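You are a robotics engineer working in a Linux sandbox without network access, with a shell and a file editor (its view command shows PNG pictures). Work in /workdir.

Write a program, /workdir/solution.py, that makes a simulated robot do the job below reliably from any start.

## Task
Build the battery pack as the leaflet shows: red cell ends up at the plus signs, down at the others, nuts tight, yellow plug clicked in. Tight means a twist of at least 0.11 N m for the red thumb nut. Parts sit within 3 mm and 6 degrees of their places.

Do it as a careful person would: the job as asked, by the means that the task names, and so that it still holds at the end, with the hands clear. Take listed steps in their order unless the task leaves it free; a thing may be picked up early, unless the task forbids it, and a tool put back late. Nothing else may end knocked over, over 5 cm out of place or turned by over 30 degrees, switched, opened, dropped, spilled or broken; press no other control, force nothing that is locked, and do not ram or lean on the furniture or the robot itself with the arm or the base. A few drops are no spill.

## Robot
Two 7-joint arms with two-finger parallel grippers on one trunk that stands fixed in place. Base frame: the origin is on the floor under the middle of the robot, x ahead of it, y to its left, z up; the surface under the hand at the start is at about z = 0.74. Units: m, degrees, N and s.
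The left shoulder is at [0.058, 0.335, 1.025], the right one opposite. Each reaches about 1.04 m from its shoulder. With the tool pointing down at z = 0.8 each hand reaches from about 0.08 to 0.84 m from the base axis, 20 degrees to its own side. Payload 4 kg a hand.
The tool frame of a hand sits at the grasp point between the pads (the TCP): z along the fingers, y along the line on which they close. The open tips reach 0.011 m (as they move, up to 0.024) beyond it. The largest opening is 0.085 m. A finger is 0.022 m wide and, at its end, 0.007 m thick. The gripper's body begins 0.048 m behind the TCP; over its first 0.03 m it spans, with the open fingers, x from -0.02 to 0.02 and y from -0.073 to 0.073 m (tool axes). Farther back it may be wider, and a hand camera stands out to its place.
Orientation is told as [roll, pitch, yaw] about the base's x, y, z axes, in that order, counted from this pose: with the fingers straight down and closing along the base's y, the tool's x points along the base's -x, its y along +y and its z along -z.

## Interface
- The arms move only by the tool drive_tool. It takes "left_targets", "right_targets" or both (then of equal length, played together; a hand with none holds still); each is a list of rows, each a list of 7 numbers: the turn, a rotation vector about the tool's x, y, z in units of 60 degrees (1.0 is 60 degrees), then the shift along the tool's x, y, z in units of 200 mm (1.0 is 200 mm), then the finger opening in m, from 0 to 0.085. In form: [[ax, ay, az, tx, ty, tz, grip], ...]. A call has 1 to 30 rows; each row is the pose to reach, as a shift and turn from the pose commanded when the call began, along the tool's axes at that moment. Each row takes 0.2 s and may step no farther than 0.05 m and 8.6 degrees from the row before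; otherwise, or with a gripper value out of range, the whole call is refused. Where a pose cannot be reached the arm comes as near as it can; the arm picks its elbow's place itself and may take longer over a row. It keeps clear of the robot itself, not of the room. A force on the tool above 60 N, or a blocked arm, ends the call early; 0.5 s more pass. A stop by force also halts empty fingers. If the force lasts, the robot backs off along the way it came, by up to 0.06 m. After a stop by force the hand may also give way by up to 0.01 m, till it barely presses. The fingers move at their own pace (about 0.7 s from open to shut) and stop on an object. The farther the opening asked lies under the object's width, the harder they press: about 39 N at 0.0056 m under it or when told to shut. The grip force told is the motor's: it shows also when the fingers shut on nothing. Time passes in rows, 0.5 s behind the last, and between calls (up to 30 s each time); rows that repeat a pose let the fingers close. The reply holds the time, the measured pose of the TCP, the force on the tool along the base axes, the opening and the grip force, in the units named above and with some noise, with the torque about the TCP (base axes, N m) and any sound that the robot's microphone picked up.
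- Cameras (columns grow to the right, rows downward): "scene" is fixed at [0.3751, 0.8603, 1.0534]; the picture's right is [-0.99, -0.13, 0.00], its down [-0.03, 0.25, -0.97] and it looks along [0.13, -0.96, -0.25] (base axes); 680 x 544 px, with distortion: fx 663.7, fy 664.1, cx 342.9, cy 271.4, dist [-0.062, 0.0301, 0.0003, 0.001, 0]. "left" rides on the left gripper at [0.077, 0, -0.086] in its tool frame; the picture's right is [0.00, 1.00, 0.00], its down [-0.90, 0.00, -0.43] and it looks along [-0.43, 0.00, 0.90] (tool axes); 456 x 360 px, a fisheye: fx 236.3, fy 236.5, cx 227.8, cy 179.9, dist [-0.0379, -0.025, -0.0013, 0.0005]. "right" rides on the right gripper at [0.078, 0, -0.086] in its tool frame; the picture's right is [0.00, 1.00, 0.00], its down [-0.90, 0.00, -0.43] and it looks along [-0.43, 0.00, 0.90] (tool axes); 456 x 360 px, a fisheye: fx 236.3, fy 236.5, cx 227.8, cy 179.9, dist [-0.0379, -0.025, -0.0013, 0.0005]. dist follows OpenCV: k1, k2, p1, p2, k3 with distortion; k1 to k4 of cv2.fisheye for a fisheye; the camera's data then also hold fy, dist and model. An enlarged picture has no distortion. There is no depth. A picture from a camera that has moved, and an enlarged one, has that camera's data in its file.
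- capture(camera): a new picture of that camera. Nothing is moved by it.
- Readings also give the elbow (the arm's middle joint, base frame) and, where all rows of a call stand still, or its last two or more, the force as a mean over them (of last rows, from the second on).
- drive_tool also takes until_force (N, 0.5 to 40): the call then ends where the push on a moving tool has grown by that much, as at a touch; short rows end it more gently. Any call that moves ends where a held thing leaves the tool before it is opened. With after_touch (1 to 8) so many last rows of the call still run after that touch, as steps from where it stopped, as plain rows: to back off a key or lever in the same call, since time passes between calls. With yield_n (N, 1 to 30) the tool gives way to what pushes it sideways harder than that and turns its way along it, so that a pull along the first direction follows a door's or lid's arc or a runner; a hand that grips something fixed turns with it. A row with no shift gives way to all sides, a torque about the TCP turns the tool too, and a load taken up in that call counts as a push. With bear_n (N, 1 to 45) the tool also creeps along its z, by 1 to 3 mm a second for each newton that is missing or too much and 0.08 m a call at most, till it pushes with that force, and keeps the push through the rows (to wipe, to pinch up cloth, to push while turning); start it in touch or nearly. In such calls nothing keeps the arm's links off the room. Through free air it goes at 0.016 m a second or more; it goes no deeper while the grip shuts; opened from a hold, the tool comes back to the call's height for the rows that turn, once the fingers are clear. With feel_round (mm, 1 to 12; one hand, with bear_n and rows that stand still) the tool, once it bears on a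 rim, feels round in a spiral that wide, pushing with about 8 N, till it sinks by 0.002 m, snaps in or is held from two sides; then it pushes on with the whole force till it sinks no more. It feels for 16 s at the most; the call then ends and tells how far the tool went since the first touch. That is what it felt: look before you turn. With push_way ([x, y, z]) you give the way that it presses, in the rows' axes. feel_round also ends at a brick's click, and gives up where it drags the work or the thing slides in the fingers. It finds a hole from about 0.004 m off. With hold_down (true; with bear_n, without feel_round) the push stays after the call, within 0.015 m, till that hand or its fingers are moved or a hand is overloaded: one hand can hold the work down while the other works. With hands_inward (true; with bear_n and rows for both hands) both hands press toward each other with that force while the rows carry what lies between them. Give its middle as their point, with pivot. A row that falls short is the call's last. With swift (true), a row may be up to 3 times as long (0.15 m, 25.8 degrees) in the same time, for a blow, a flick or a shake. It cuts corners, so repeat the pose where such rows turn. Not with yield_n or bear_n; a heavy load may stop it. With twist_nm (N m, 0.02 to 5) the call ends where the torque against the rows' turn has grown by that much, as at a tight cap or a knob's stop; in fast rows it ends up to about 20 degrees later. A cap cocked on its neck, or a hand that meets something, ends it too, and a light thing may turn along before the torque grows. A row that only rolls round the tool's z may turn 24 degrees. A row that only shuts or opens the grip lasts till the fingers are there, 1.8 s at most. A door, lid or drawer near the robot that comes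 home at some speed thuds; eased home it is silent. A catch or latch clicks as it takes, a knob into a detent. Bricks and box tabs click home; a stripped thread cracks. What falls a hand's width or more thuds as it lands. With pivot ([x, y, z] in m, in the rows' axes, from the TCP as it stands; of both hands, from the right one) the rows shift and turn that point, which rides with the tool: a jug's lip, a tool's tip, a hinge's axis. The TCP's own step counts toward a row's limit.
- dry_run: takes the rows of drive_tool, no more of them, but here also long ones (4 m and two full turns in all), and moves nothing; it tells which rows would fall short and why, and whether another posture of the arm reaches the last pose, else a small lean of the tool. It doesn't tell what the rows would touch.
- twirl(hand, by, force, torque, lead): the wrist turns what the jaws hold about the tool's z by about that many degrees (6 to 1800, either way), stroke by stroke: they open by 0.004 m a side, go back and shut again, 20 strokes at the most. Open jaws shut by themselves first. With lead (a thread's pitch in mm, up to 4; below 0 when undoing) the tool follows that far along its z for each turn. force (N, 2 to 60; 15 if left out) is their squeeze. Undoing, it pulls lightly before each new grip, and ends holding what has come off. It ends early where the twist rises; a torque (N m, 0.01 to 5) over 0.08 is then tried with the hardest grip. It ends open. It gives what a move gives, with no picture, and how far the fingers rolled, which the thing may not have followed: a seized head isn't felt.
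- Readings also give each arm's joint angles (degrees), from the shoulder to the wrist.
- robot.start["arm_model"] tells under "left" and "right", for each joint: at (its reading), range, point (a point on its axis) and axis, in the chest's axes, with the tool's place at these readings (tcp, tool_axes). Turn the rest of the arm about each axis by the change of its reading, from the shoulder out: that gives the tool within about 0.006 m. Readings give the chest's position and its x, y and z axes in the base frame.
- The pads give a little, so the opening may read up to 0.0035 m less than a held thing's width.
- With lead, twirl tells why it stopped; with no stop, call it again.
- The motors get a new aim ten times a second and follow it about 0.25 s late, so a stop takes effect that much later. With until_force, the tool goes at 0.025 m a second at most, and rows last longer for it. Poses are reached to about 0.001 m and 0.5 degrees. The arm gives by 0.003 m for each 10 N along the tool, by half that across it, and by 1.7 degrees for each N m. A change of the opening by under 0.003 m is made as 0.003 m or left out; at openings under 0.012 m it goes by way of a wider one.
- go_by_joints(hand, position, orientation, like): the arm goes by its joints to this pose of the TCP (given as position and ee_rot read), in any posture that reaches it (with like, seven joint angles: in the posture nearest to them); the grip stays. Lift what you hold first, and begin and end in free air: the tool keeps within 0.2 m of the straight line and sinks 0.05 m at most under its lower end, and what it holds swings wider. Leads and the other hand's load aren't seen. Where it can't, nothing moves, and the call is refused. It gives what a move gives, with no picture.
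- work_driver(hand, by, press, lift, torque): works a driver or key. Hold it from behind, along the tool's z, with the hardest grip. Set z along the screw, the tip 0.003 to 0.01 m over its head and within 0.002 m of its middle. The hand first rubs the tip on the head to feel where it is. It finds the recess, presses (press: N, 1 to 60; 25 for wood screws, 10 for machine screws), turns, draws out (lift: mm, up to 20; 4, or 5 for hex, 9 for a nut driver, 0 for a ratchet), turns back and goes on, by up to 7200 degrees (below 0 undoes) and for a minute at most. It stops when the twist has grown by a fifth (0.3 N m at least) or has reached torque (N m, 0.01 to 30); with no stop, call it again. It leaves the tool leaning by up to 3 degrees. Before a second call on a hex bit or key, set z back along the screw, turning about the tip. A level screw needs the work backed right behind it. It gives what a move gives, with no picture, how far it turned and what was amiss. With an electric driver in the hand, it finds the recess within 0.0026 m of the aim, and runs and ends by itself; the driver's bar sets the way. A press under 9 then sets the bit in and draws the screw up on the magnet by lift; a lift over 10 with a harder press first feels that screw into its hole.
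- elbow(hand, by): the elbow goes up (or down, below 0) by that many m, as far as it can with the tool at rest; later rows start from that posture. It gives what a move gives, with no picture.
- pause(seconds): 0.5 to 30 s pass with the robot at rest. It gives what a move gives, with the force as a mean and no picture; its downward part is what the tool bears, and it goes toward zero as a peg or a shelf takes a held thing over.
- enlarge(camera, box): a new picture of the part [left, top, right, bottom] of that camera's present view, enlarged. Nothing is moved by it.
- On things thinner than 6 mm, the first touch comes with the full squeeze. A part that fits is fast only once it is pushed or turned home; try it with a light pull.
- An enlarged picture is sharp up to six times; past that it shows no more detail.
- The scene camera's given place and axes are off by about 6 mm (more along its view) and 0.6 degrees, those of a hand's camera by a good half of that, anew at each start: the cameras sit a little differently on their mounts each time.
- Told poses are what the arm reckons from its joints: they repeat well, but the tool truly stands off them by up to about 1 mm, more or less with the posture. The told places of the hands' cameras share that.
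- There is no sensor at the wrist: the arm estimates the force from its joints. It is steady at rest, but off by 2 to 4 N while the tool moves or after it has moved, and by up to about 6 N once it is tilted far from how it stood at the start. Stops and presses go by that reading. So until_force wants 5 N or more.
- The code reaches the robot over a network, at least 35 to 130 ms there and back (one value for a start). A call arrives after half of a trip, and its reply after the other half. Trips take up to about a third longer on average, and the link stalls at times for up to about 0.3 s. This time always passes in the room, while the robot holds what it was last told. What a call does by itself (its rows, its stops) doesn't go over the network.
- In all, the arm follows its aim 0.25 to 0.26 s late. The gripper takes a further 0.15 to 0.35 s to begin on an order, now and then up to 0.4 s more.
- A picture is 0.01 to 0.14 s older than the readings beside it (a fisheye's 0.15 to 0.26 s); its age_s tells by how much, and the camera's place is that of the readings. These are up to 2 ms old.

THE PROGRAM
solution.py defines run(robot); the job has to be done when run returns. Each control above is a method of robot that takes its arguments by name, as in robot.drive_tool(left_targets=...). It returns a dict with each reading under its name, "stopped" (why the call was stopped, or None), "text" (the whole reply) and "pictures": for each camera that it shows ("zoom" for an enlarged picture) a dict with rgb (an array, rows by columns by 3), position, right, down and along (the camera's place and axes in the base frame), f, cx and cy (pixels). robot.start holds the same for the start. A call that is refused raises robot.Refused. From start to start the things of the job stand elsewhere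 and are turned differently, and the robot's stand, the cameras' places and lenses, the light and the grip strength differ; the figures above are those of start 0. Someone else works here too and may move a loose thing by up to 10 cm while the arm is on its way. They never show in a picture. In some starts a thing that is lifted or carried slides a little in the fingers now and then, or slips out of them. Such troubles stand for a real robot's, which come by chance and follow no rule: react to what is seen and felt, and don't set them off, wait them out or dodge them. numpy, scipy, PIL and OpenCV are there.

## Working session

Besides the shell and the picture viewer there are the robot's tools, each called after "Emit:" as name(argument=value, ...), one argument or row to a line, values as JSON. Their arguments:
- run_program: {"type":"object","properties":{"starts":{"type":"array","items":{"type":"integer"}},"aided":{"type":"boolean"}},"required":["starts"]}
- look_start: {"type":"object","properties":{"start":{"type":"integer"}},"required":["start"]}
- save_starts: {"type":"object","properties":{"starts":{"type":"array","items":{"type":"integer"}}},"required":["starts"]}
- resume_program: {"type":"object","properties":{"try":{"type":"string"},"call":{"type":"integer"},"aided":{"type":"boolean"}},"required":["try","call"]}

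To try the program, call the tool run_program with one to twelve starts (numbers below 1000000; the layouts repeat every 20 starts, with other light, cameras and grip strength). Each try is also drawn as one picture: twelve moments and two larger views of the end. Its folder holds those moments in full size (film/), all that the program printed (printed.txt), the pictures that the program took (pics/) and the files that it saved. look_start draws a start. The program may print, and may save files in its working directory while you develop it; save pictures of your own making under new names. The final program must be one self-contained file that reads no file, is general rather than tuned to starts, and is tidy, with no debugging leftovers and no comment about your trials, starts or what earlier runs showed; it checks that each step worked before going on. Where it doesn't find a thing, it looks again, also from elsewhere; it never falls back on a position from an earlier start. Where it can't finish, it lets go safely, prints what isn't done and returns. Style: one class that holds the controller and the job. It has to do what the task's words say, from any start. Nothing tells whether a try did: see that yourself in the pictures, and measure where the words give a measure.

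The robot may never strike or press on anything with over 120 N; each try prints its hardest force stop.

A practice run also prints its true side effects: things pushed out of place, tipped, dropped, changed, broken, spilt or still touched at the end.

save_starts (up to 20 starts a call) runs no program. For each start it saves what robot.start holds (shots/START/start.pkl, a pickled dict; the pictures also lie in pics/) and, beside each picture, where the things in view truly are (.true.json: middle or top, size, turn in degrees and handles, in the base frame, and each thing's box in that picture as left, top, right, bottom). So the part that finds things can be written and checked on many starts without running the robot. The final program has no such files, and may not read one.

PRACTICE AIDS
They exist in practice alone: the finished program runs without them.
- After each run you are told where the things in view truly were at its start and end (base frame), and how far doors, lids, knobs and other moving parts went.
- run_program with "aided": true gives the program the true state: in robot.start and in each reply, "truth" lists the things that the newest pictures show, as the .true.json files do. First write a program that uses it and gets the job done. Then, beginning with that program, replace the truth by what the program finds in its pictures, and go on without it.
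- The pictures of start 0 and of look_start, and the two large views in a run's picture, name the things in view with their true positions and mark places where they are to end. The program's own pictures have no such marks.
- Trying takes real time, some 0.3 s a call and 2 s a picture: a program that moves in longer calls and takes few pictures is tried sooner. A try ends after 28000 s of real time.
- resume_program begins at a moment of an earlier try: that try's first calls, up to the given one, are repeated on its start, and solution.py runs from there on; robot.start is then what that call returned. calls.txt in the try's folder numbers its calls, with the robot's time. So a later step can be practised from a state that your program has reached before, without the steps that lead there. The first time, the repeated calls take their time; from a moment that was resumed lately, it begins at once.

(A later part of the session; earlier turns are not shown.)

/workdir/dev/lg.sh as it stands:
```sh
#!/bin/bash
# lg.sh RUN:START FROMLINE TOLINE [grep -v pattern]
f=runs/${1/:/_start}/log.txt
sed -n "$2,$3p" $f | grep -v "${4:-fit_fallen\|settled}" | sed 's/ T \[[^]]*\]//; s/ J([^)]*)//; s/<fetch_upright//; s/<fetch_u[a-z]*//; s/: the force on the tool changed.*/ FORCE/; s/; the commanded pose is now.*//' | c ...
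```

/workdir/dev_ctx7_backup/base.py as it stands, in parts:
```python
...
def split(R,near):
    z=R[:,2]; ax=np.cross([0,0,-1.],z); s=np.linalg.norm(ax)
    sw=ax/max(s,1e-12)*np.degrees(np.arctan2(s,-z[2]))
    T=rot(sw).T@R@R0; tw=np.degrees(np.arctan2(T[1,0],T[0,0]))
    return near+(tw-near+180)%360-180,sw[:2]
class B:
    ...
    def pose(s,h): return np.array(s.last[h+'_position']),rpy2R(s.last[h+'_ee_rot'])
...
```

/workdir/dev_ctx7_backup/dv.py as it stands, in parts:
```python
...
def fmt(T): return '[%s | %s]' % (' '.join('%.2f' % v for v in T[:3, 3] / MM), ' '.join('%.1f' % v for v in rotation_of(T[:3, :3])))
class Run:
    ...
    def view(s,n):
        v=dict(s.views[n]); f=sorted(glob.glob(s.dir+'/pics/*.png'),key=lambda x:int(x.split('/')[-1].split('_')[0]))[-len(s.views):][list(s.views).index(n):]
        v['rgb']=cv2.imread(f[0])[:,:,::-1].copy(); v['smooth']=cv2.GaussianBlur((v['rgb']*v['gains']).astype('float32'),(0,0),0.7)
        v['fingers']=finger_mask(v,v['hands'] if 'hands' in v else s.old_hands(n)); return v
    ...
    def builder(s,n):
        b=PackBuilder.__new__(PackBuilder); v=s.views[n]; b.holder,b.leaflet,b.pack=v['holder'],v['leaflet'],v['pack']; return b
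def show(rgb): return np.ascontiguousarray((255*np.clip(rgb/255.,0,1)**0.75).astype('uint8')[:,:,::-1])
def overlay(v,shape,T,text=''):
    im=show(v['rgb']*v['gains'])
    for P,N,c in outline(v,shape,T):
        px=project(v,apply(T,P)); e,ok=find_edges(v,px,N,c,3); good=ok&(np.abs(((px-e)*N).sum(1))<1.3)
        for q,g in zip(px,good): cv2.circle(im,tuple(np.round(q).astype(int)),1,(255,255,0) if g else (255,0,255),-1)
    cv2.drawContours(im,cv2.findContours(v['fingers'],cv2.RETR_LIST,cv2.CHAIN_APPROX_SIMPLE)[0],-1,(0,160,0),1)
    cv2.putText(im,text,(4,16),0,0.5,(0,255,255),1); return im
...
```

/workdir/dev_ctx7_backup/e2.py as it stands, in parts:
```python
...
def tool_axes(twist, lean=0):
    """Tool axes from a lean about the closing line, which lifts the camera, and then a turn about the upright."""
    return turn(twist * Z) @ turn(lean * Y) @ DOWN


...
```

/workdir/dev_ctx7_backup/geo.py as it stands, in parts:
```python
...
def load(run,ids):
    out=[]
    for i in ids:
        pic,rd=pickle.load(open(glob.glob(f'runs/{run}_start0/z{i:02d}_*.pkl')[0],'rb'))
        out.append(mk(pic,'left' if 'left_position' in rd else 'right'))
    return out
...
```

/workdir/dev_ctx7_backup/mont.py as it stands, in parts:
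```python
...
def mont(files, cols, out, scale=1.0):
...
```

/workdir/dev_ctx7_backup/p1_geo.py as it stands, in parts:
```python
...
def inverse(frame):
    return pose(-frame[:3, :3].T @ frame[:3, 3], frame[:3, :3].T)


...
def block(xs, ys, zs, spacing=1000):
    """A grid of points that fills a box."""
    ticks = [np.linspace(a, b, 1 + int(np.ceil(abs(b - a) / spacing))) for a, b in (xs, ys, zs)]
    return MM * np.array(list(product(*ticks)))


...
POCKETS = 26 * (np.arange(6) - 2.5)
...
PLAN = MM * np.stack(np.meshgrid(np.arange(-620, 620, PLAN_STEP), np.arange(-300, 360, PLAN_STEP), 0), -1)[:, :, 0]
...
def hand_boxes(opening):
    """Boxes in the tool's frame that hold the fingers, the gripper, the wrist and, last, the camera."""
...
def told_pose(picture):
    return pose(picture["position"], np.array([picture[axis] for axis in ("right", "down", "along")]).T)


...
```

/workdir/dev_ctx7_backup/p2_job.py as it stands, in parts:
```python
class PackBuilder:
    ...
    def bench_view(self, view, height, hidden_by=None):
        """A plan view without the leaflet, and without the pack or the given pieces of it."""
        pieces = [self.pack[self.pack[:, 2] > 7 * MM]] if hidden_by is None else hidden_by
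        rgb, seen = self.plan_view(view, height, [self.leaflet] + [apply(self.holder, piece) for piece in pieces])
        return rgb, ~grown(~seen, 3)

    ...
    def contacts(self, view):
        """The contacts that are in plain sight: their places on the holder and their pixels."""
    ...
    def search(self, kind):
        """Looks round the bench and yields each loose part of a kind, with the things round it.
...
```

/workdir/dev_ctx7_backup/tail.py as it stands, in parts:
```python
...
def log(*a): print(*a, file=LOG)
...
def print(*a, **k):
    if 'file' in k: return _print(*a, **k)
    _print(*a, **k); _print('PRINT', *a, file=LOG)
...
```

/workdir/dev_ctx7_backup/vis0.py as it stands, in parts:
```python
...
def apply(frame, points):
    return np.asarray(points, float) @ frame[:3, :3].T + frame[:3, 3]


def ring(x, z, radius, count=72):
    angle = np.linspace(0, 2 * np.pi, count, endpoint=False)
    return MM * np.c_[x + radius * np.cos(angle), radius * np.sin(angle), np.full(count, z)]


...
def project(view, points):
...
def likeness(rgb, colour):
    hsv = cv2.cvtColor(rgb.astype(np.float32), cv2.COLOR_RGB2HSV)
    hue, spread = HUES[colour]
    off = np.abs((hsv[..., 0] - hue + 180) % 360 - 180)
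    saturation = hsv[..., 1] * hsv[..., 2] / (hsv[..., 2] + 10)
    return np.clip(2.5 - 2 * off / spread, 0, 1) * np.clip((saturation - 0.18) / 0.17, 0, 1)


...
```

```bash
cd /workdir && dev/lg.sh 018:518 503 534; grep -h "put_down" runs/018_start518/log.txt | grep -v "travel\|lift" | sed 's/ T \[[^]]*\]//; s/ J([^)]*)//; s/: the force on the tool changed.*/ FORCE/' | cut -c1-170 | head -12; python3 - <<'E'
import re,glob
for f in sorted(glob.glob('runs/018*/log.txt')):
    m={}
    for l in open(f):
        k=re.match(r'(\d+) t\d+ (\S+) (\w) .* J\((.*?)\)',l)
        if k and 'relay' not in l:
            J=list(map(int,k[4].split())); m.setdefault(k[3],[]).append(J)
    import numpy as np
    print(f[14:17],{h:(np.min(v,0).tolist(),np.max(v,0).tolist()) for h,v in m.items()})
E
```

```text
PICK nut [702.25 232.46 740.07 | 0.0 0.0 -34.8] left cost 6.8 [-1.36 2.35 27.30 | -4.2 -7.3 -59.9]
441 t748 travel<pick<relay<fetch l 30 [534.  202.4 909. ] [4.9, -4.2, -145.1] F [1.3, -0.9, -0.1] o26.2 
442 t752 travel<pick<relay<fetch l 16 [703.4 234.6 817.9] [0.0, -7.8, -94.9] F [0.9, -1.6, 0.4] o26.2 
   fit pick nut [443] x1 q 0.88 [702.56 231.46 740.62 | -0.0 -0.2 -39.7] d [0.82 -0.65 0.56 | 0.1 -0.2 -5.0]
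444 t754 close_on<pick<relay<fetch l 6 [703.2 233.8 787.9] [0.0, -7.9, -99.5] F [0.7, -0.4, 0.4] o26.2 
445 t755 settle<close_on<pick<relay<fetch l 2 [703.2 234.  788.3] [0.1, -7.8, -100.0] F [-0.5, -1.6, 0.0] o26.2 
446 t756 close_on<pick<relay<fetch l 6 [702.7 233.9 768.3] [0.0, -7.8, -100.0] F [1.6, -1.0, 0.7] o26.2 
447 t758 set_fingers<take_hold<close_on<pic l 1 [702.7 233.9 768.6] [0.1, -7.8, -100.0] F [1.3, -0.8, 1.2] o15.2 
448 t759 lift<pick<relay<fetch l 4 [702.8 233.6 794.5] [0.1, -7.8, -100.0] F [1.4, -0.5, -0.5] o15.2 
449 t766 travel<put_down<relay<fetch l 30 [448.6  -4.2 792. ] [0.1, -8.1, -95.5] F [-0.6, -0.1, 0.2] o15.2 
450 t766 travel<put_down<relay<fetch l 1 [448.5  -4.1 791.8] [0.1, -8.2, -95.5] F [-0.5, -0.2, 0.1] o15.2 
451 t769 put_down<relay<fetch l 11 [448.2  -4.1 768.6] [0.1, -8.2, -95.5] F [1.9, -0.7, 1.3] o15.2 ["stopped in row 11 (left hand) FORCE
452 t770 put_down<relay<fetch l 1 [448.3  -4.2 768.5] [0.1, -8.2, -95.5] F [1.8, -0.6, 1.4] o15.2 
453 t771 set_fingers<let_go<put_down<relay< l 1 [448.3  -4.1 768.5] [0.1, -8.2, -96.0] F [1.0, -0.8, 1.5] o26.2 
454 t773 lift<put_down<relay<fetch l 6 [448.6  -4.6 809.4] [0.1, -8.2, -95.9] F [0.1, -1.6, -1.5] o26.2 
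455 t780 travel<search<fetch l 30 [ 519.7   65.9 1022.4] [0.0, -0.1, 89.9] F [0.7, -0.9, -0.5] o26.2 
   spot nut 456 ['[448.39 -7.99 739.20 | 0.0 0.0 -9.6]']
457 t782 travel<examine<search<fetch l 8 [448.6  36.7 861.6] [0.0, -0.1, 89.9] F [0.7, -0.6, 0.6] o26.2 
   spot nut 458 ['[449.02 -6.82 739.20 | 0.0 -0.0 110.9]']
   fit examine nut [459] x7 q 0.70 [447.71 -4.57 738.97 | 9.3 -7.2 111.0] d [2.57 0.42 -0.23 | -0.6 -9.9 0.3]
461 t785 travel<examine<search<fetch l 7 [448.7 -31.7 861.8] [0.0, -0.1, 89.9] F [1.2, -0.9, 1.9] o26.2 
463 t790 travel<free_spot<relay<fetch l 17 [469.7  -6.6 981.9] [0.1, 0.0, -0.1] F [0.5, -1.1, -0.7] o26.2 
PICK nut [448.30 -7.00 754.72 | -49.1 -171.1 -7.7] left cost 149.0 [7.30 12.24 -9.34 | -116.9 -67.9 -68.3]
451 t769 put_down<relay<fetch l 11 [448.2  -4.1 768.6] [0.1, -8.2, -95.5] F [1.9, -0.7, 1.3] o15.2 ["stopped in row 11 (left hand) FORCE
452 t770 put_down<relay<fetch l 1 [448.3  -4.2 768.5] [0.1, -8.2, -95.5] F [1.8, -0.6, 1.4] o15.2 
453 t771 set_fingers<let_go<put_down<relay< l 1 [448.3  -4.1 768.5] [0.1, -8.2, -96.0] F [1.0, -0.8, 1.5] o26.2 
488 t840 put_down<relay<fetch l 10 [442.5 -76.6 765.9] [0.0, -32.0, 84.7] F [0.6, -0.6, 1.3] o15.2 ["stopped in row 10 (left hand) FORCE
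489 t840 put_down<relay<fetch l 1 [442.6 -76.5 765.9] [0.0, -32.0, 84.7] F [0.8, -0.6, 0.8] o15.2 
490 t842 set_fingers<let_go<put_down<relay< l 1 [442.2 -76.7 765.8] [-0.1, -32.0, 84.7] F [-0.7, -0.8, 0.2] o26.2 
512 t885 put_down<relay<fetch r 10 [440.8 -81.1 768. ] [1.0, -31.6, -95.6] F [-1.5, -1.2, 4.0] o16.0 ["stopped in row 10 (right hand) FORCE
513 t886 put_down<relay<fetch r 1 [440.6 -80.9 768.3] [0.5, -32.0, -95.8] F [-3.0, 0.9, 3.9] o16.0 
514 t887 set_fingers<let_go<put_down<relay< r 1 [440.7 -82.  768.6] [0.0, -31.8, -95.4] F [-2.6, -1.0, 3.0] o25.5 
554 t962 put_down<relay<fetch l 11 [396.7 -59.1 766.3] [0.1, -7.9, -95.8] F [2.1, -0.7, 0.6] o12.9 ["stopped in row 11 (left hand) FORCE
555 t963 put_down<relay<fetch l 1 [396.7 -59.1 766.3] [0.1, -7.9, -95.8] F [2.2, -0.9, 0.2] o12.9 
556 t964 set_fingers<let_go<put_down<relay< l 1 [396.7 -59.1 766.3] [0.1, -7.9, -95.8] F [2.0, -0.7, -0.1] o22.4 
310 {'l': ([-76, -22, -100, 57, -87, 4, -124], [96, 65, 96, 130, 70, 92, 168]), 'r': ([-36, 6, -51, 33, -85, 21, -116], [81, 76, 86, 117, 52, 92, 150])}
500 {'l': ([-44, 7, -51, 36, -72, 34, -117], [46, 64, 18, 109, 49, 90, 162]), 'r': ([-44, 6, -51, 37, -89, 18, -168], [73, 76, 88, 118, 52, 96, 144])}
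501 {'l': ([-77, 6, -104, 68, -74, 7, -120], [62, 71, 18, 131, 76, 94, 170]), 'r': ([-38, 7, -50, 60, -105, 20, -123], [98, 69, 95, 137, 51, 79, 175])}
502 {'l': ([-50, 7, -51, 44, -79, 21, -123], [52, 63, 32, 122, 44, 81, 163]), 'r': ([-38, 7, -51, 58, -88, 24, -117], [81, 76, 95, 116, 52, 95, 152])}
505 {'l': ([-38, 7, -51, 37, -70, 14, -121], [47, 64, 16, 118, 43, 85, 168]), 'r': ([-47, 7, -52, 37, -86, 23, -118], [71, 74, 88, 117, 53, 96, 145])}
509 {'l': ([-77, 7, -114, 31, -46, -41, -113], [65, 82, 55, 122, 77, 108, 149]), 'r': ([-38, 6, -51, 31, -92, 39, -120], [50, 72, 106, 110, 52, 107, 142])}
511 {'l': ([-77, -23, -108, 73, -88, 3, -119], [96, 76, 94, 136, 80, 100, 173]), 'r': ([-41, 7, -56, 53, -94, 8, -123], [87, 77, 98, 125, 53, 93, 150])}
512 {'l': ([-39, 7, -38, 35, -83, 38, -134], [46, 73, 53, 109, 39, 90, 155]), 'r': ([-38, 7, -51, 31, -76, 36, -162], [57, 80, 88, 110, 52, 100, 136])}
513 {'l': ([-77, 6, -113, 51, -89, -1, -125], [60, 80, 13, 136, 76, 100, 168]), 'r': ([-36, 7, -51, 60, -90, 22, -114], [84, 77, 93, 133, 48, 92, 163])}
517 {'l': ([-77, 7, -127, 36, -122, -117, -138], [53, 96, 12, 118, 84, 107, 175]), 'r': ([-43, 7, -50, 48, -83, 24, -112], [70, 72, 90, 122, 50, 91, 151])}
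518 {'l': ([-77, 7, -91, 51, -73, 19, -170], [65, 108, 14, 137, 146, 103, 169]), 'r': ([-36, 7, -51, 58, -112, 16, -121], [84, 77, 100, 132, 51, 111, 176])}
519 {'l': ([-61, 7, -53, 45, -79, 15, -125], [48, 63, 27, 119, 48, 85, 167]), 'r': ([-43, 7, -52, 39, -82, 27, -115], [71, 76, 89, 114, 53, 95, 144])}
```

```bash
cd /workdir && ls runs/018_start509/film; tail -3 runs/018_start509/log.txt | cut -c1-200; grep " l [0-9]* \[" runs/018_start509/log.txt | tail -1 | cut -c1-200; grep " t6[12][0-9] " runs/018_start509/log.txt | cut -c1-150 | head -3;  grep " l [0-9]* \[" runs/018_start509/log.txt | grep " t5[89][0-9] " | cut -c1-200 | tail -2
```

```text
00_0s.png
01_40s.png
02_66s.png
03_110s.png
04_144s.png
05_203s.png
06_253s.png
07_350s.png
08_442s.png
09_619s.png
10_730s.png
11_819s.png
PRINT Trouble: no cell was found that can be picked up.
PRINT Not fitted: cell, frame, link, link, link, cover, nut, nut, plug.
422 t819 travel<park r 12 [ 380.3 -429.9  999.8] [0.0, -0.2, -120.1] F [1.5, -0.3, -0.7] T [-0.01, 0.29, -0.12] o33.2 J(46 40 106 110 -38 84 128) 
415 t804 travel<park<search<fetch<fetch_upr l 14 [ 380.4  429.8 1000.1] [0.1, -0.2, 119.9] F [0.5, -1.1, 0.8] T [0.13, -0.01, 0.03] o33.2 J(-77 31 -88 106 32 75 40) 
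318 t610 line_up r 11 [712.7 -51.2 818. ] [0.1, 8.3, -96.9] F [-0.6, -0.3, -1.1] T [-0.07, -0.04, -0.11] o22.8 J(34 70 52 40 -56 82 81) 
319 t611 settle<line_up r 2 [712.7 -51.3 817.2] [0.1, 8.3, -96.9] F [-0.4, -1.0, -1.4] T [0.05, -0.01, -0.04] o22.8 J(34 70 52 40 -56 82 81) 
320 t612 settle<line_up r 2 [712.3 -50.3 816.6] [0.1, 8.3, -96.9] F [0.0, -0.7, -2.2] T [0.07, 0.0, -0.07] o22.8 J(34 70 52 40 -56 82 81) 
304 t584 travel<fetch_upright l 25 [637.7  -2.2 807.8] [0.2, -44.9, -97.3] F [2.4, -0.1, -0.9] T [-0.01, 0.21, 0.08] o22.8 J(-15 82 -71 66 32 52 -111) 
312 t595 set_fingers<let_go<fetch_upright l 1 [637.9  -2.3 808.1] [0.2, -44.8, -97.3] F [3.0, 0.1, -0.3] T [-0.02, 0.24, -0.08] o33.2 J(-14 82 -71 66 32 52 -111) 
```

```bash
cd /workdir && cat > dev/handov.py <<'E'
import sys,json; sys.path.insert(0,'dev')
from dv import *
d='runs/018_start509/'
J=json.load(open(d+'pics/000_scene.json')); print({k:v for k,v in J.items()})
im=cv2.imread(d+'film/11_819s.png'); print(im.shape)
v=dict(J); v['pose']=told_pose(J)
T=pose((.3804,.4298,1.0001),tool_axes(119.9))
k=3; big=cv2.resize(show(im[:,:,::-1]*1.3),None,fx=k,fy=k,interpolation=cv2.INTER_CUBIC)
for b in hand_boxes(33.2):
    c=project(v,apply(T,block(*b)))*im.shape[1]/680*k
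    cv2.polylines(big,[cv2.convexHull(np.round(c).astype('int32'))],True,(0,255,255),1)
c=project(v,T[:3,3])*im.shape[1]/680*k; print(c)
cv2.imwrite('dev/m.png',big[0:850,int(c[0])-400:int(c[0])+400])
E
python3 dev/handov.py
```

```text
{'position': [0.2649, 0.8284, 1.0647], 'right': [-0.9128, -0.4083, 0.0], 'down': [-0.088, 0.1967, -0.9765], 'along': [0.3987, -0.8914, -0.2154], 'f': 575.7, 'cx': 342.9, 'cy': 271.4, 'fy': 576.2, 'dist': [-0.062, 0.0301, 0.0003, 0.001, 0], 'model': 'radial', 'age_s': 0.02}
(400, 640, 3)
[1192.55  666.46]
```

View /workdir/dev/m.png

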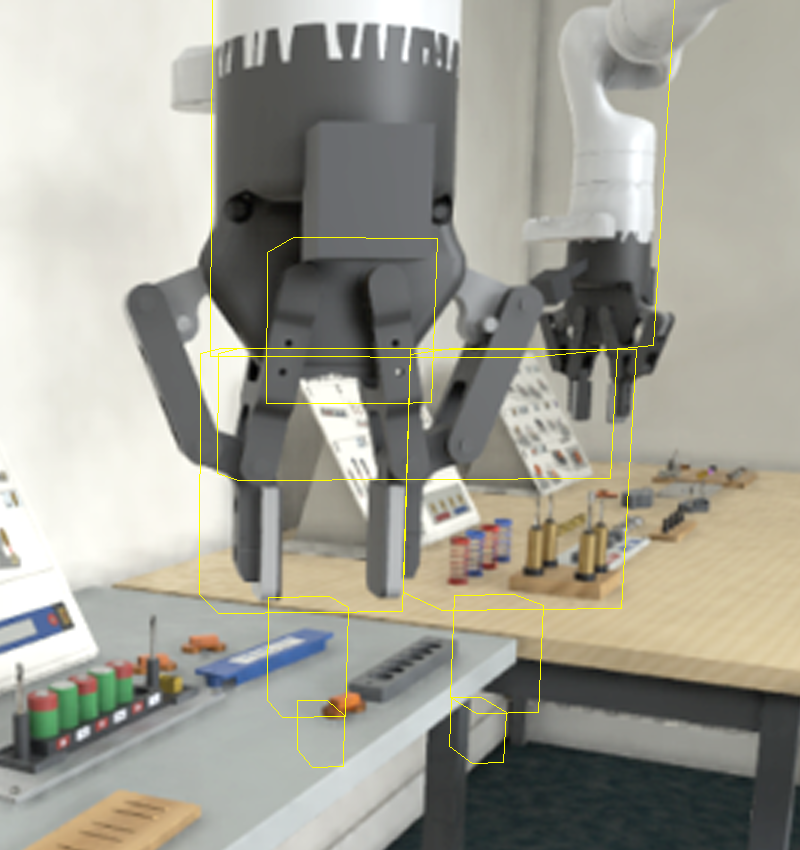

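```bash
cd /workdir && dev/lg.sh 018:505 1 17 | cut -c1-120; dev/lg.sh 018:517 48 76 | cut -c1-170; python3 dev/dv.py 018:505 4 6 10 12 14 18 22 26
```

```text
1 t4 travel<park l 20 [ 380.2  430.4 1000.4] [0.2, 0.0, 119.9] F [-1.5, 0.4, -0.8] o85.2 
2 t6 unwind l 0 [ 380.   430.1 1000.2] [0.2, 0.0, 119.9] F [-2.3, 0.6, -1.1] o85.2 
3 t11 travel<park r 20 [ 380.6 -430.2  999.5] [0.0, 0.1, -120.1] F [-0.4, 1.1, -1.9] o85.2 
4 t12 unwind r 0 [ 379.9 -429.5  999.8] [0.0, 0.1, -120.1] F [0.2, 1.1, -2.0] o85.2 
5 t17 travel<find_holder r 22 [ 459.1  -30.6 1029.4] [-0.1, -14.9, 0.3] F [1.1, -0.5, -0.3] o85.2 
7 t19 travel<study_front r 6 [530.1   6.5 979.1] [-0.1, -26.9, 2.1] F [-1.6, 0.1, -1.3] o85.2 
10 t25 travel<calibrate r 20 [589.6 -20.8 963.1] [-0.1, -0.1, -88.0] F [-3.1, -0.8, -0.2] o85.2 
13 t27 travel<calibrate r 7 [588.5   8.9 858.4] [-0.1, -0.1, -88.0] F [0.2, 0.2, 0.5] o85.2 
16 t29 travel<calibrate r 10 [591.9 -80.9 858.3] [-0.1, -0.1, -88.0] F [-0.6, 1.3, -0.5] o85.2 
19 t32 travel<calibrate r 8 [549.5 -34.6 862.4] [20.0, -0.8, -87.9] F [1.6, 0.2, -1.3] o85.2 
22 t36 travel<calibrate r 20 [545.6 -31.1 868.6] [0.0, -0.1, -177.8] F [-0.1, 1.8, -2.1] o85.2 
25 t38 travel<calibrate r 7 [543.2  48.6 869.3] [-0.1, -0.1, -177.8] F [-1.2, -0.3, 0.0] o85.2 
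28 t41 travel<calibrate r 8 [506.2   8.4 846.7] [0.6, 19.8, -178.2] F [0.8, -0.2, -1.4] o85.2 
31 t46 travel<calibrate r 20 [553.   53.6 869. ] [-0.1, 0.0, 91.8] F [-0.3, 0.1, 0.7] o85.2 
34 t48 travel<calibrate r 7 [617.   64.8 868.4] [-0.2, 0.1, 92.3] F [0.1, 1.0, 0.2] o85.2 
CAL right [-0.04 0.98 -4.59 | 0.2 0.2 0.0] holder [582.70 17.58 739.13 | 0.0 0.0 -87.5] [1.2  1.21 1.34]
PRINT Trouble: the right camera couldn't be calibrated.
67 t120 travel l 30 [509.2  -4.8 814.4] [26.7, 7.2, 163.5] F [1.0, 1.2, -1.2] o22.8 
68 t123 travel l 20 [508.  -48.4 808.4] [16.9, -38.9, -118.4] F [0.4, -0.9, -0.2] o0.0 ['stopped in row 14 (left hand): the held thing left the tool
69 t124 travel r 0 [ 380.1 -429.6  999.8] [0.0, 0.1, -120.1] F [0.8, 1.6, 0.7] o85.3 
PRINT Trouble: the cell slipped out of the left hand.
70 t131 travel<search<fetch l 30 [ 578.1   -4.7 1022.8] [0.1, -0.1, 89.9] F [-0.1, -1.0, 0.8] o0.0 
71 t132 travel<search<fetch l 3 [ 578.8   -4.5 1023.5] [0.0, -0.1, 90.0] F [0.8, -1.7, -0.1] o0.0 
   spot cell 72 ['[521.72 -47.62 757.34 | 0.0 0.0 -138.6]', '[504.54 121.58 757.34 | 0.0 0.0 -5.4]', '[509.49 158.29 757.34 | 0.0 -0.0 1.1]']
73 t134 travel<examine<search<fetch<fetch_ l 8 [521.8  -3.3 879.8] [0.0, -0.1, 90.0] F [-1.1, -0.8, -0.7] o0.0 
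   spot cell 74 ['[520.61 -46.30 757.34 | 0.0 0.0 -138.2]']
   fit examine cell [75] x1 q 0.86 [519.61 -45.83 750.84 | -2.8 6.0 -137.7] d [0.43 -1.03 -6.50 | -5.1 -0.3 0.4]
PICK cell [519.61 -45.83 750.84 | -0.0 -0.0 -137.8] left cost 22.1 [-8.63 0.00 20.48 | 0.0 16.0 0.0]
76 t141 travel<pick<fetch l 27 [526.3 -40.3 820.8] [0.1, 15.9, -137.6] F [0.0, -0.7, 0.0] o32.8 
   fit pick cell [77] x7 q 0.77 [520.54 -45.77 752.19 | -1.8 4.2 -137.7] d [-0.73 0.58 1.35 | -3.5 -0.1 0.0]
78 t142 close_on<pick<fetch l 6 [527.  -40.4 793. ] [0.1, 15.9, -137.6] F [1.0, -1.7, 0.5] o32.8 
79 t144 settle<close_on<pick<fetch l 2 [527.1 -40.5 792.9] [0.1, 15.9, -137.6] F [0.2, -1.3, 0.6] o32.8 
80 t145 close_on<pick<fetch l 6 [526.7 -40.2 772.9] [0.0, 15.9, -137.6] F [0.5, 0.4, -0.8] o32.8 
81 t146 set_fingers<take_hold<close_on<pic l 1 [526.7 -40.2 773. ] [0.0, 15.9, -137.6] F [0.6, 0.6, 0.0] o22.8 
82 t148 lift<pick<fetch l 4 [526.6 -40.3 797.7] [0.1, 15.9, -137.6] F [0.9, -1.9, -0.3] o22.8 
83 t152 travel l 17 [507.1 -60.7 814. ] [-0.1, -28.6, -92.6] F [-0.1, -0.3, -1.1] o22.8 
   fit measure_held cell [84] x25 q 0.49 [506.13 -82.46 804.27 | -35.6 -34.2 -88.3] d [0.05 0.05 -1.74 | -0.1 0.4 -0.8]
PRINT Trouble: the cell can't be made out in the left hand.
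85 t154 travel l 4 [507.  -61.1 813.6] [0.1, -29.2, -92.7] F [0.5, -0.4, -1.6] o22.8 
   fit measure_held cell [86] x25 q 0.50 [505.96 -83.00 804.17 | -35.9 -34.9 -88.0] d [0.13 -0.04 -1.73 | 0.1 0.3 -0.6]
PRINT Trouble: the cell can't be made out in the left hand.
87 t161 travel<free_spot<set_aside<recover l 30 [505.7 -77.  937.7] [-2.2, 7.3, 71.6] F [-0.5, 1.2, -1.0] o22.8 
88 t164 travel<free_spot<set_aside<recover l 16 [533.1 -80.3 983.3] [-0.1, 0.1, 0.3] F [-0.9, -1.4, -1.1] o22.8 
90 t171 travel<put_down<set_aside<recover l 30 [506.4 -75.9 859.2] [-11.0, 2.9, -168.4] F [-0.6, 1.0, 0.2] o22.8 
91 t175 travel<put_down<set_aside<recover l 16 [511.3 -73.4 797.2] [0.2, 15.9, -92.5] F [0.5, -0.9, -0.6] o22.8 Traceback (most recent call last):
  File "/workdir/dev/dv.py", line 34, in <module>
    F=[f for f in r.fits if n in f[2]]; v=r.view(n)
                                          ~~~~~~^^^
  File "/workdir/dev/dv.py", line 11, in view
    v=dict(s.views[n]); f=sorted(glob.glob(s.dir+'/pics/*.png'),key=lambda x:int(x.split('/')[-1].split('_')[0]))[-len(s.views):][list(s.views).index(n):]
           ~~~~~~~^^^
KeyError: 4
```

View /workdir/dev/m.png

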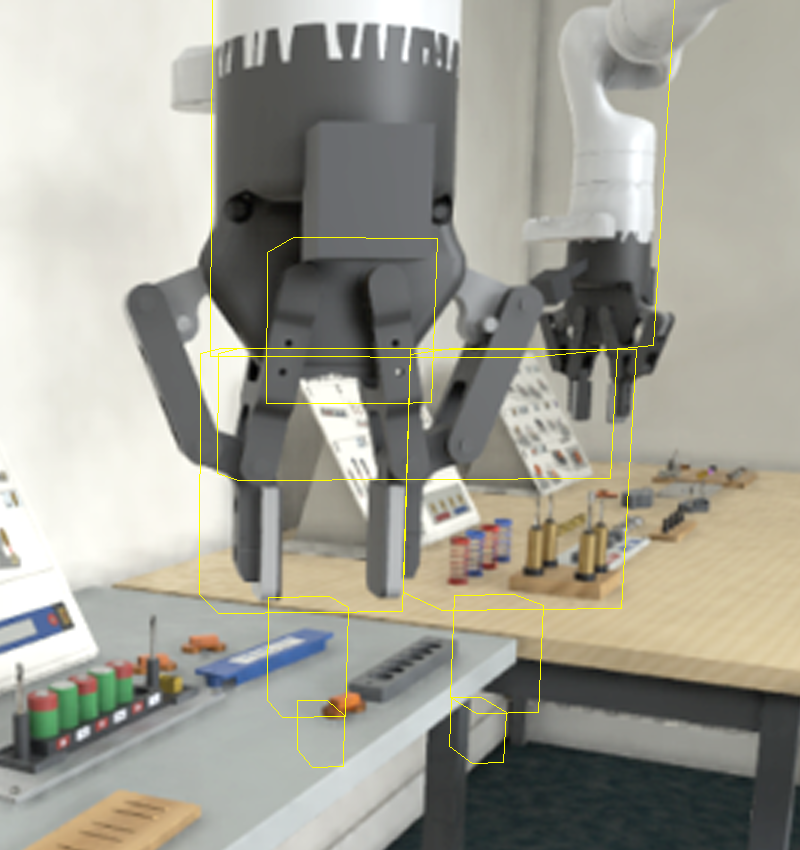

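```bash
cd /workdir && cat > dev/t_cal.py <<'E'
import sys; sys.path.insert(0,'dev')
from dv import *
r=Run('018:505'); ims=[]
for n in (12,15,24,36):
    v=r.view(n); im=show(v['rgb']*v['gains'])
    for x in POCKETS: cv2.polylines(im,[np.round(project(v,apply(v['holder'],ring(x,10,5.1)))).astype('int32')],True,(255,255,0),1)
    ims.append(im); print(n,len(list(r.builder(n).contacts(v))))
r=Run('018:517')
for n in (84,77):
    f=max([f for f in r.fits if n in f[2]],key=lambda f:f[-1][1]); ims.append(overlay(r.view(n),f[3],f[-1][0],str(n)))
mont(ims,3,'dev/m.png',0.8)
E
python3 dev/t_cal.py; grep -h "CAL" runs/01[48]*/log.txt | cut -c1-60 | awk '{print $2,$3,$4,$5,$7,$8,$9}' | column -c 200
```

```text
12 0
15 0
24 0Traceback (most recent call last):
  File "/workdir/dev/t_cal.py", line 5, in <module>
    v=r.view(n); im=show(v['rgb']*v['gains'])
  File "/workdir/dev/dv.py", line 11, in view
    v=dict(s.views[n]); f=sorted(glob.glob(s.dir+'/pics/*.png'),key=lambda x:int(x.split('/')[-1].split('_')[0]))[-len(s.views):][list(s.views).index(n):]
           ~~~~~~~^^^
KeyError: 36
bash: column: command not found
```

View /workdir/dev/m.png

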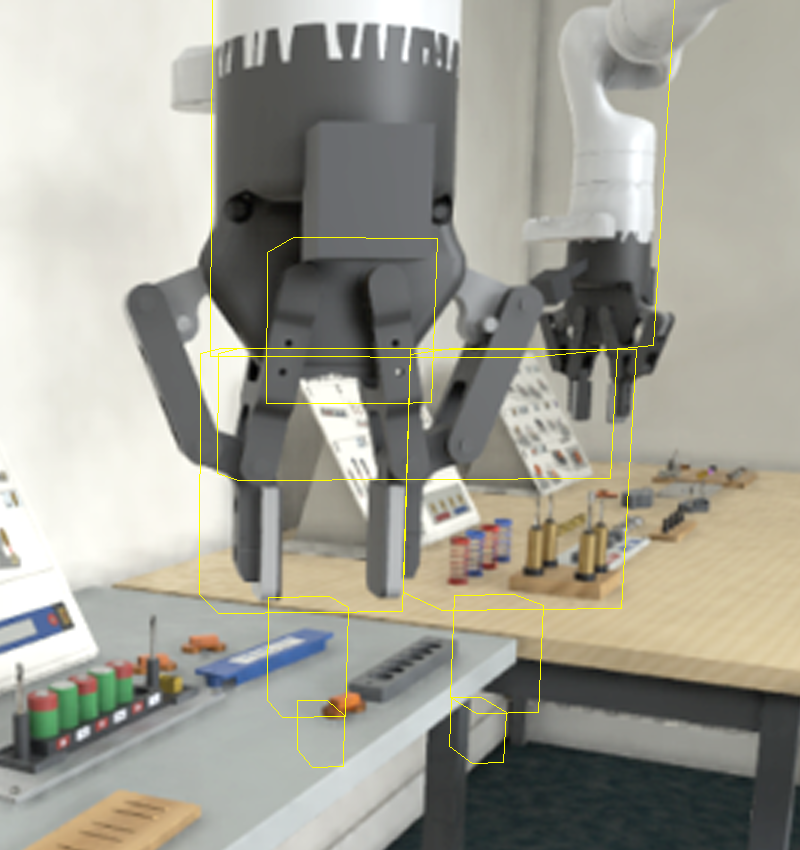

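```bash
cd /workdir && sed -i 's/(12,15,24,36)/(12,15,24,33)/' dev/t_cal.py && python3 dev/t_cal.py; cat > dev/t_h0.py <<'E'
import sys,re; sys.path.insert(0,'dev')
from dv import *
for d in sorted(glob.glob('runs/01[248]_*')):
    try: r=Run(d[5:8]+':'+d[14:])
    except Exception: continue
    L=open(d+'/log.txt').read()
    n=int(re.search(r'(\d+) t\d+ travel<calibrate',L)[1])+1
    n=min(k for k in r.views if k>=n)
    H=pickle.loads(r.states[min(r.states)])['holder']
    print(d[5:],fmt(inverse(H)@r.views[n]['holder']),re.findall(r'CAL right (\[.*?\])',L)[-1])
E
python3 dev/t_h0.py
```

```text
12 0
15 0
24 0
33 5Traceback (most recent call last):
  File "/workdir/dev/t_h0.py", line 7, in <module>
    n=int(re.search(r'(\d+) t\d+ travel<calibrate',L)[1])+1
          ~~~~~~~~~~~~~~~~~~~~~~~~~~~~~~~~~~~~~~~~~~~^^^
TypeError: 'NoneType' object is not subscriptable
```

```bash
cd /workdir && sed -i 's/01\[248\]_/01[48]_/; s/^    n=int(re.search(\(.*\),L)\[1\])+1/    m=re.search(\1,L)\n    if not m: continue\n    n=int(m[1])+1/' dev/t_h0.py && python3 dev/t_h0.py
```

```text
014_start300 [-7.28 0.96 0.74 | 0.0 0.0 -1.2] [-4.28 -0.18 -3.40 | -0.2 0.1 -0.0]
014_start301 [-0.98 1.22 -0.18 | 0.0 0.0 0.6] [-2.28 -2.63 3.09 | -0.2 0.0 0.2]
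014_start306 [-0.27 0.41 0.10 | 0.0 0.0 -0.4] [0.09 2.27 -1.08 | 0.0 0.1 -0.4]
014_start309 [-0.12 3.63 -0.74 | 0.0 0.0 -1.0] [0.36 -2.09 2.32 | 0.1 -0.1 -0.0]Traceback (most recent call last):
  File "/workdir/dev/t_h0.py", line 11, in <module>
    H=pickle.loads(r.states[min(r.states)])['holder']
                            ~~~^^^^^^^^^^
ValueError: min() iterable argument is empty
```

View /workdir/dev/m.png

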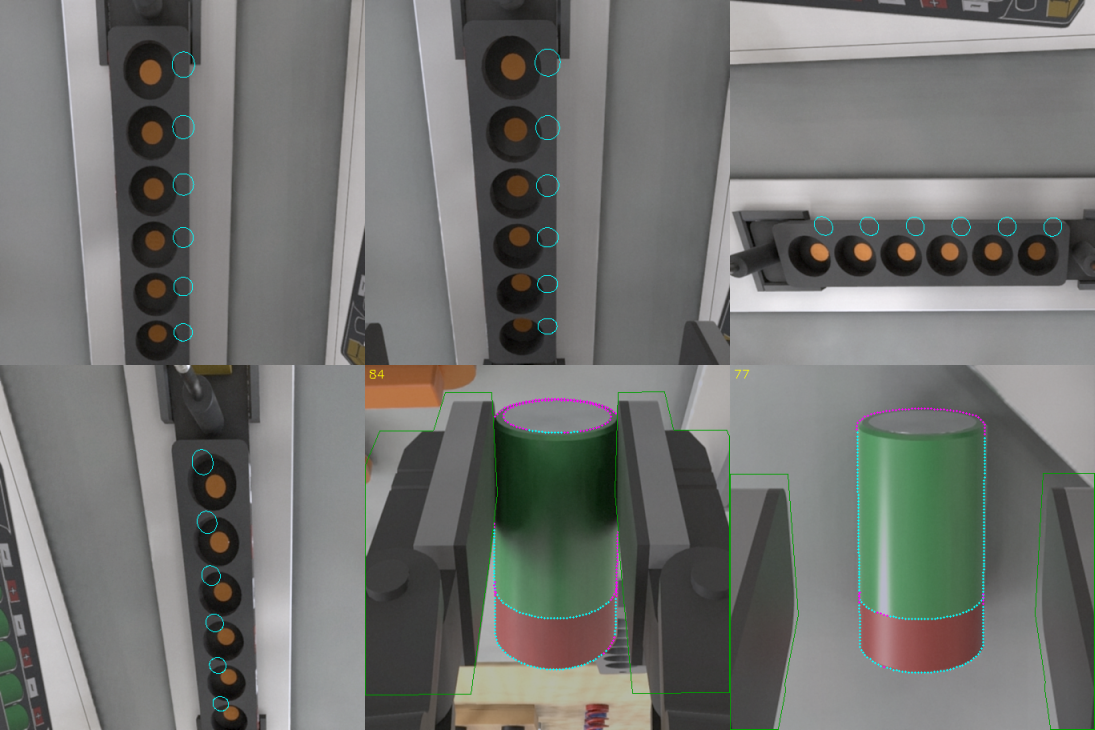

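```bash
cd /workdir && sed -i 's/^    if not m: continue/    if not m or not r.states: continue/' dev/t_h0.py && python3 dev/t_h0.py | cut -c10-48 | paste - - - ; cat > dev/t_gr.py <<'E'
import sys; sys.path.insert(0,'dev')
from dv import *
r=Run('018:509')
for n in (207,209,211,332,334,336,338,348,350):
    v=r.view(n); b=r.builder(n); rgb,seen=b.bench_view(v,19)
    near=np.linalg.norm(apply(b.holder,PLAN)[...,:2]-[.691,.218],axis=2)<0.04
    g=likeness(rgb,'green'); print(n,[(t,int(((g>t)&near).sum()*2.25),int(((g>t)&near&seen).sum()*2.25)) for t in (0.5,0.2,0.01)])
E
python3 dev/t_gr.py; grep -h "fit measure_held\|fit fetch_upright" runs/01[48]*/log.txt | awk '{for(i=1;i<=NF;i++) if($i=="q") print $2,$3,$(i+1)}' | sort | awk '{k=$1" "$2; c[k]++; if(c[k]<=8) s[k]=s[k]" "$3} END{for(k in s) print k,c[k],s[k]}'; grep -h "dip " runs/018*/log.txt | awk '{k=$2; if($4>1.4) {b[k]=b[k]" "$4} else {n[k]++; if($4>m[k]) m[k]=$4}} END{for(k in n) print k,n[k],"max ok",m[k],"caught:",b[k]}'
```

```text
300 [-7.28 0.96 0.74 | 0.0 0.0 -1.2] [-	301 [-0.98 1.22 -0.18 | 0.0 0.0 0.6] [-	306 [-0.27 0.41 0.10 | 0.0 0.0 -0.4] [0
309 [-0.12 3.63 -0.74 | 0.0 0.0 -1.0] [	311 [3.46 1.49 0.22 | 0.0 0.0 -0.5] [1.	313 [1.66 0.10 -1.16 | 0.0 0.0 -0.5] [1
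314 [0.24 0.95 -0.01 | 0.0 0.0 0.2] [2.	315 [-2.32 -1.43 0.08 | 0.0 0.0 -1.0] [	317 [5.29 9.21 -0.45 | 0.0 0.0 0.2] [3.
318 [2.97 2.51 -0.99 | 0.0 0.0 -0.4] [0	319 [-3.51 1.50 -0.12 | 0.0 0.0 -0.6] [	310 [2.44 -4.64 0.23 | 0.0 0.0 0.6] [0.
500 [3.63 1.11 0.35 | 0.0 0.0 -0.8] [1.	501 [-3.57 4.02 -0.35 | 0.0 0.0 -1.5] [	502 [-4.49 3.97 -0.48 | 0.0 0.0 -0.8] [
505 [3.64 9.78 0.00 | 0.0 0.0 -0.2] [3.	509 [0.50 0.55 -0.58 | 0.0 0.0 1.0] [0.	511 [-1.68 5.01 0.45 | 0.0 0.0 -0.6] [-
512 [1.71 1.98 -0.52 | 0.0 0.0 -1.3] [0	513 [-0.57 6.30 -0.67 | 0.0 0.0 -0.5] [	517 [1.05 -0.06 -0.34 | 0.0 0.0 0.3] [1
518 [-0.52 3.30 0.81 | 0.0 0.0 -0.4] [-	519 [2.31 0.16 0.74 | 0.0 0.0 1.5] [2.8	
207 [(0.5, 315, 69), (0.2, 382, 90), (0.01, 427, 101)]
209 [(0.5, 310, 310), (0.2, 384, 384), (0.01, 438, 438)]
211 [(0.5, 45, 45), (0.2, 108, 108), (0.01, 173, 173)]
332 [(0.5, 324, 72), (0.2, 402, 94), (0.01, 432, 105)]
334 [(0.5, 36, 36), (0.2, 119, 119), (0.01, 184, 184)]
336 [(0.5, 0, 0), (0.2, 0, 0), (0.01, 0, 0)]
338 [(0.5, 843, 20), (0.2, 1003, 47), (0.01, 1086, 63)]
348 [(0.5, 301, 54), (0.2, 378, 78), (0.01, 418, 85)]
350 [(0.5, 0, 0), (0.2, 0, 0), (0.01, 0, 0)]
measure_held plug 36  0.81 0.87 0.87 0.87 0.87 0.87 0.88 0.88
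measure_held cell 276  0.49 0.50 0.52 0.53 0.54 0.55 0.55 0.55
fetch_upright plug 18  0.67 0.88 0.90 0.92 0.92 0.92 0.92 0.92
measure_held nut 37  0.95 0.95 0.96 0.96 0.97 0.97 0.97 0.97
measure_held frame 22  0.82 0.85 0.86 0.87 0.87 0.88 0.88 0.89
measure_held cover 19  0.86 0.91 0.92 0.93 0.94 0.94 0.95 0.96
fetch_upright cell 137  0.75 0.75 0.77 0.77 0.77 0.77 0.77 0.77
measure_held link 57  0.78 0.79 0.95 0.96 0.96 0.96 0.96 0.97
nut 21 max ok 0.74 caught: 
cell 71 max ok 0.64 caught: 
link 33 max ok 0.86 caught: 
frame 11 max ok 0.71 caught:  2.06 1.44 1.50 2.24 3.05 2.01 3.41
plug 11 max ok 1.40 caught:  1.60 1.60 3.40 4.00 1.50 4.42 4.10 1.80 4.42 2.17 2.17 2.17 2.17 2.11 3.99 1.67 2.19 3.89 2.06 3.54 3.74 2.18 2.28 2.18 2.17 2.12 4.22 3.30 2.10 3.92 2.21 3.90 3.72 1.87 1.97 3.47 3.87 1.97 4.17 1.97 3.47 4.27 1.83 4.37 3.99 3.46 1.74 3.24 3.06 1.96 3.66 2.04 2.09 3.56 2.44 3.35 3.66 2.78 1.48 2.88 2.98 1.87 3.31 2.01 1.76 1.68 3.48 3.26 1.78 3.60 1.96 3.68 3.46 1.59 1.87 1.79 3.18 1.80 3.98 1.85 2.03 3.29 1.98 3.47 3.38 1.60 3.40 3.60 1.90 4.52 1.60 1.64 4.02 1.60 4.20 4.02
cover 11 max ok 0.86 caught: 
```

```bash
cd /workdir && for s in 310 500 501 502 505 511 512 513 518 519; do echo -n "$s: "; grep "dip plug" runs/018_start$s/log.txt | awk '{printf "%s(%.1f,%.1f) ",$4,$6,$7}'; echo; done; n=$(grep -n "dip plug" runs/018_start502/log.txt | head -1 | cut -d: -f1); dev/lg.sh 018:502 $((n-3)) $((n+45)) "dip\|settled" | cut -c1-330 | awk 'NR<6||NR>12'
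```

```text
310: 1.60(0.1,0.2) 1.60(0.0,-0.1) 3.40(0.3,-0.0) 4.00(-0.6,0.9) 1.50(0.0,-0.1) 4.42(-0.2,1.1) 4.10(-0.3,0.3) 1.80(0.4,-0.5) 4.42(-0.2,1.0) 0.98(-0.1,-0.3) 
500: 2.17(-0.0,-0.2) 2.17(0.0,-0.1) 2.17(0.0,-0.0) 2.17(0.0,0.2) 2.11(0.2,-0.1) 3.99(0.7,0.9) 1.67(0.1,0.2) 2.19(0.3,0.1) 3.89(-0.1,0.8) 2.06(0.1,-0.1) 3.54(0.7,0.4) 3.74(-0.7,0.8) -2.02(0.1,-0.0) 
501: 2.18(0.0,0.1) 2.28(-0.1,0.1) 2.18(-0.0,0.5) 2.17(-0.3,0.6) 2.12(-0.1,-0.0) 4.22(0.1,1.0) 3.30(-0.6,0.1) 2.10(0.1,-0.0) 3.92(-0.6,1.5) 2.21(-0.2,-0.1) 3.90(0.5,0.9) 3.72(-0.8,0.9) -1.06(0.8,-0.3) 
502: 1.87(-0.3,0.1) 1.97(-0.3,-0.3) 3.47(0.1,-0.2) 3.87(-0.9,0.6) 1.97(-0.1,-0.5) 4.17(0.3,1.1) 1.97(-0.7,-0.2) 3.47(0.3,0.1) 4.27(-0.8,1.1) 1.83(-0.2,-0.4) 4.37(0.8,0.8) 3.99(-1.4,0.6) -0.97(0.2,-0.0) 
505: 3.46(-0.2,0.8) 1.74(-0.4,0.2) 3.24(0.2,0.9) 3.06(-0.9,0.9) 1.96(-0.2,0.1) 3.66(0.4,1.1) 2.04(-0.5,0.1) 2.09(-0.2,0.1) 3.56(-0.4,1.1) 2.44(-0.5,0.0) 3.35(0.1,0.8) 3.66(-1.5,1.5) -1.62(0.1,-1.0) 
511: 2.78(0.0,0.6) 1.48(-0.2,-0.3) 2.88(0.1,0.2) 2.98(-0.2,0.5) 1.28(-0.1,-0.3) 
512: 0.87(-0.4,0.2) 
513: 1.87(0.6,0.2) 3.31(-0.3,0.3) 2.01(0.4,0.2) 1.76(0.4,0.2) 1.68(0.8,-0.5) 3.48(0.2,0.3) 3.26(0.1,-0.1) 1.78(0.5,-0.4) 3.60(-0.1,0.8) 1.96(0.6,-0.4) 3.68(0.8,0.5) 3.46(0.0,0.7) -1.59(1.8,-0.6) 
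518: 1.59(-0.8,0.2) 1.87(-0.8,-0.1) 1.79(-0.6,0.1) 3.18(-0.8,0.5) 1.80(-0.4,-0.2) 3.98(0.5,1.0) 1.85(-0.6,0.2) 2.03(-0.3,-0.1) 3.29(-0.9,0.7) 1.98(-0.6,-0.4) 3.47(0.4,0.4) 3.38(-1.2,0.3) -1.70(-1.5,0.7) 
519: 1.40(-0.3,-0.2) 1.60(-0.3,-0.2) 3.40(0.2,0.2) 3.60(0.0,0.4) 1.90(-0.5,-0.5) 4.52(0.5,1.0) 1.60(-0.8,-0.3) 1.64(-0.6,-0.3) 4.02(-0.4,1.1) 1.60(-0.6,-0.8) 4.20(0.7,0.5) 4.02(-1.1,0.1) -1.78(-0.6,-0.3) 
515 t1195 settle<line_up r 2 [ 546.8 -149.8  806.2] [0.2, -14.6, 88.4] F [0.3, 0.5, 1.1] o19.9 
516 t1197 enter r 10 [ 546.9 -149.8  801.2] [0.3, -14.8, 88.5] F [-0.9, 0.4, 5.9] o19.9 
517 t1200 enter r 10 [ 546.5 -149.8  801.3] [0.3, -14.8, 88.4] F [0.7, 1.1, 6.4] o19.9 
518 t1202 enter r 10 [ 546.5 -150.2  802.8] [0.2, -14.9, 88.4] F [-2.5, -0.2, 8.4] o19.9 
519 t1205 enter r 10 [ 547.4 -149.2  803.2] [0.2, -14.9, 88.5] F [-3.1, -0.1, 9.7] o19.9 
527 t1225 enter r 10 [ 547.5 -148.7  803.3] [0.3, -14.9, 88.5] F [-0.9, -0.4, 5.6] o19.9 
528 t1229 bear<enter r 2 [ 546.8 -150.4  798.3] [0.3, -15.1, 88.5] F [0.1, 0.8, 0.1] o19.9 ['the right tool went since the first touch: [-0.0007, -0.0015, -0.0052]', 'stopped in row 2 (right hand): it sank and bears agai
529 t1230 push_home r 3 [ 546.4 -150.2  797.6] [0.2, -14.8, 88.5] F [-0.7, 0.5, 0.1] o19.9 ["stopped in row 3 (right hand) FORCE
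530 t1234 bear<push_home r 15 [ 546.9 -150.1  792.5] [0.1, -15.2, 88.6] F [-7.2, -1.7, 24.5] o19.9 ['heard: snap']
   short -0.02 snapped True
531 t1236 set_fingers<let_go r 1 [ 547.8 -150.   792.5] [0.1, -15.1, 88.6] F [0.4, 0.9, 0.4] o29.6 
532 t1238 lift r 9 [ 548.1 -150.1  836.1] [0.1, -14.6, 88.6] F [-1.7, -0.8, 0.5] o29.6 
   fit find_at_seat plug [533] x4 q 0.65 [546.53 -144.75 763.63 | -70.8 -69.2 -69.8] d [1.15 0.17 -1.31 | 0.1 -0.8 0.1]
   seated True
PRINT The pack is built.
534 t1244 travel<park r 29 [ 378.9 -428.4 1000.4] [0.0, -0.3, -120.1] F [-0.4, 0.5, -1.7] o29.6 
```

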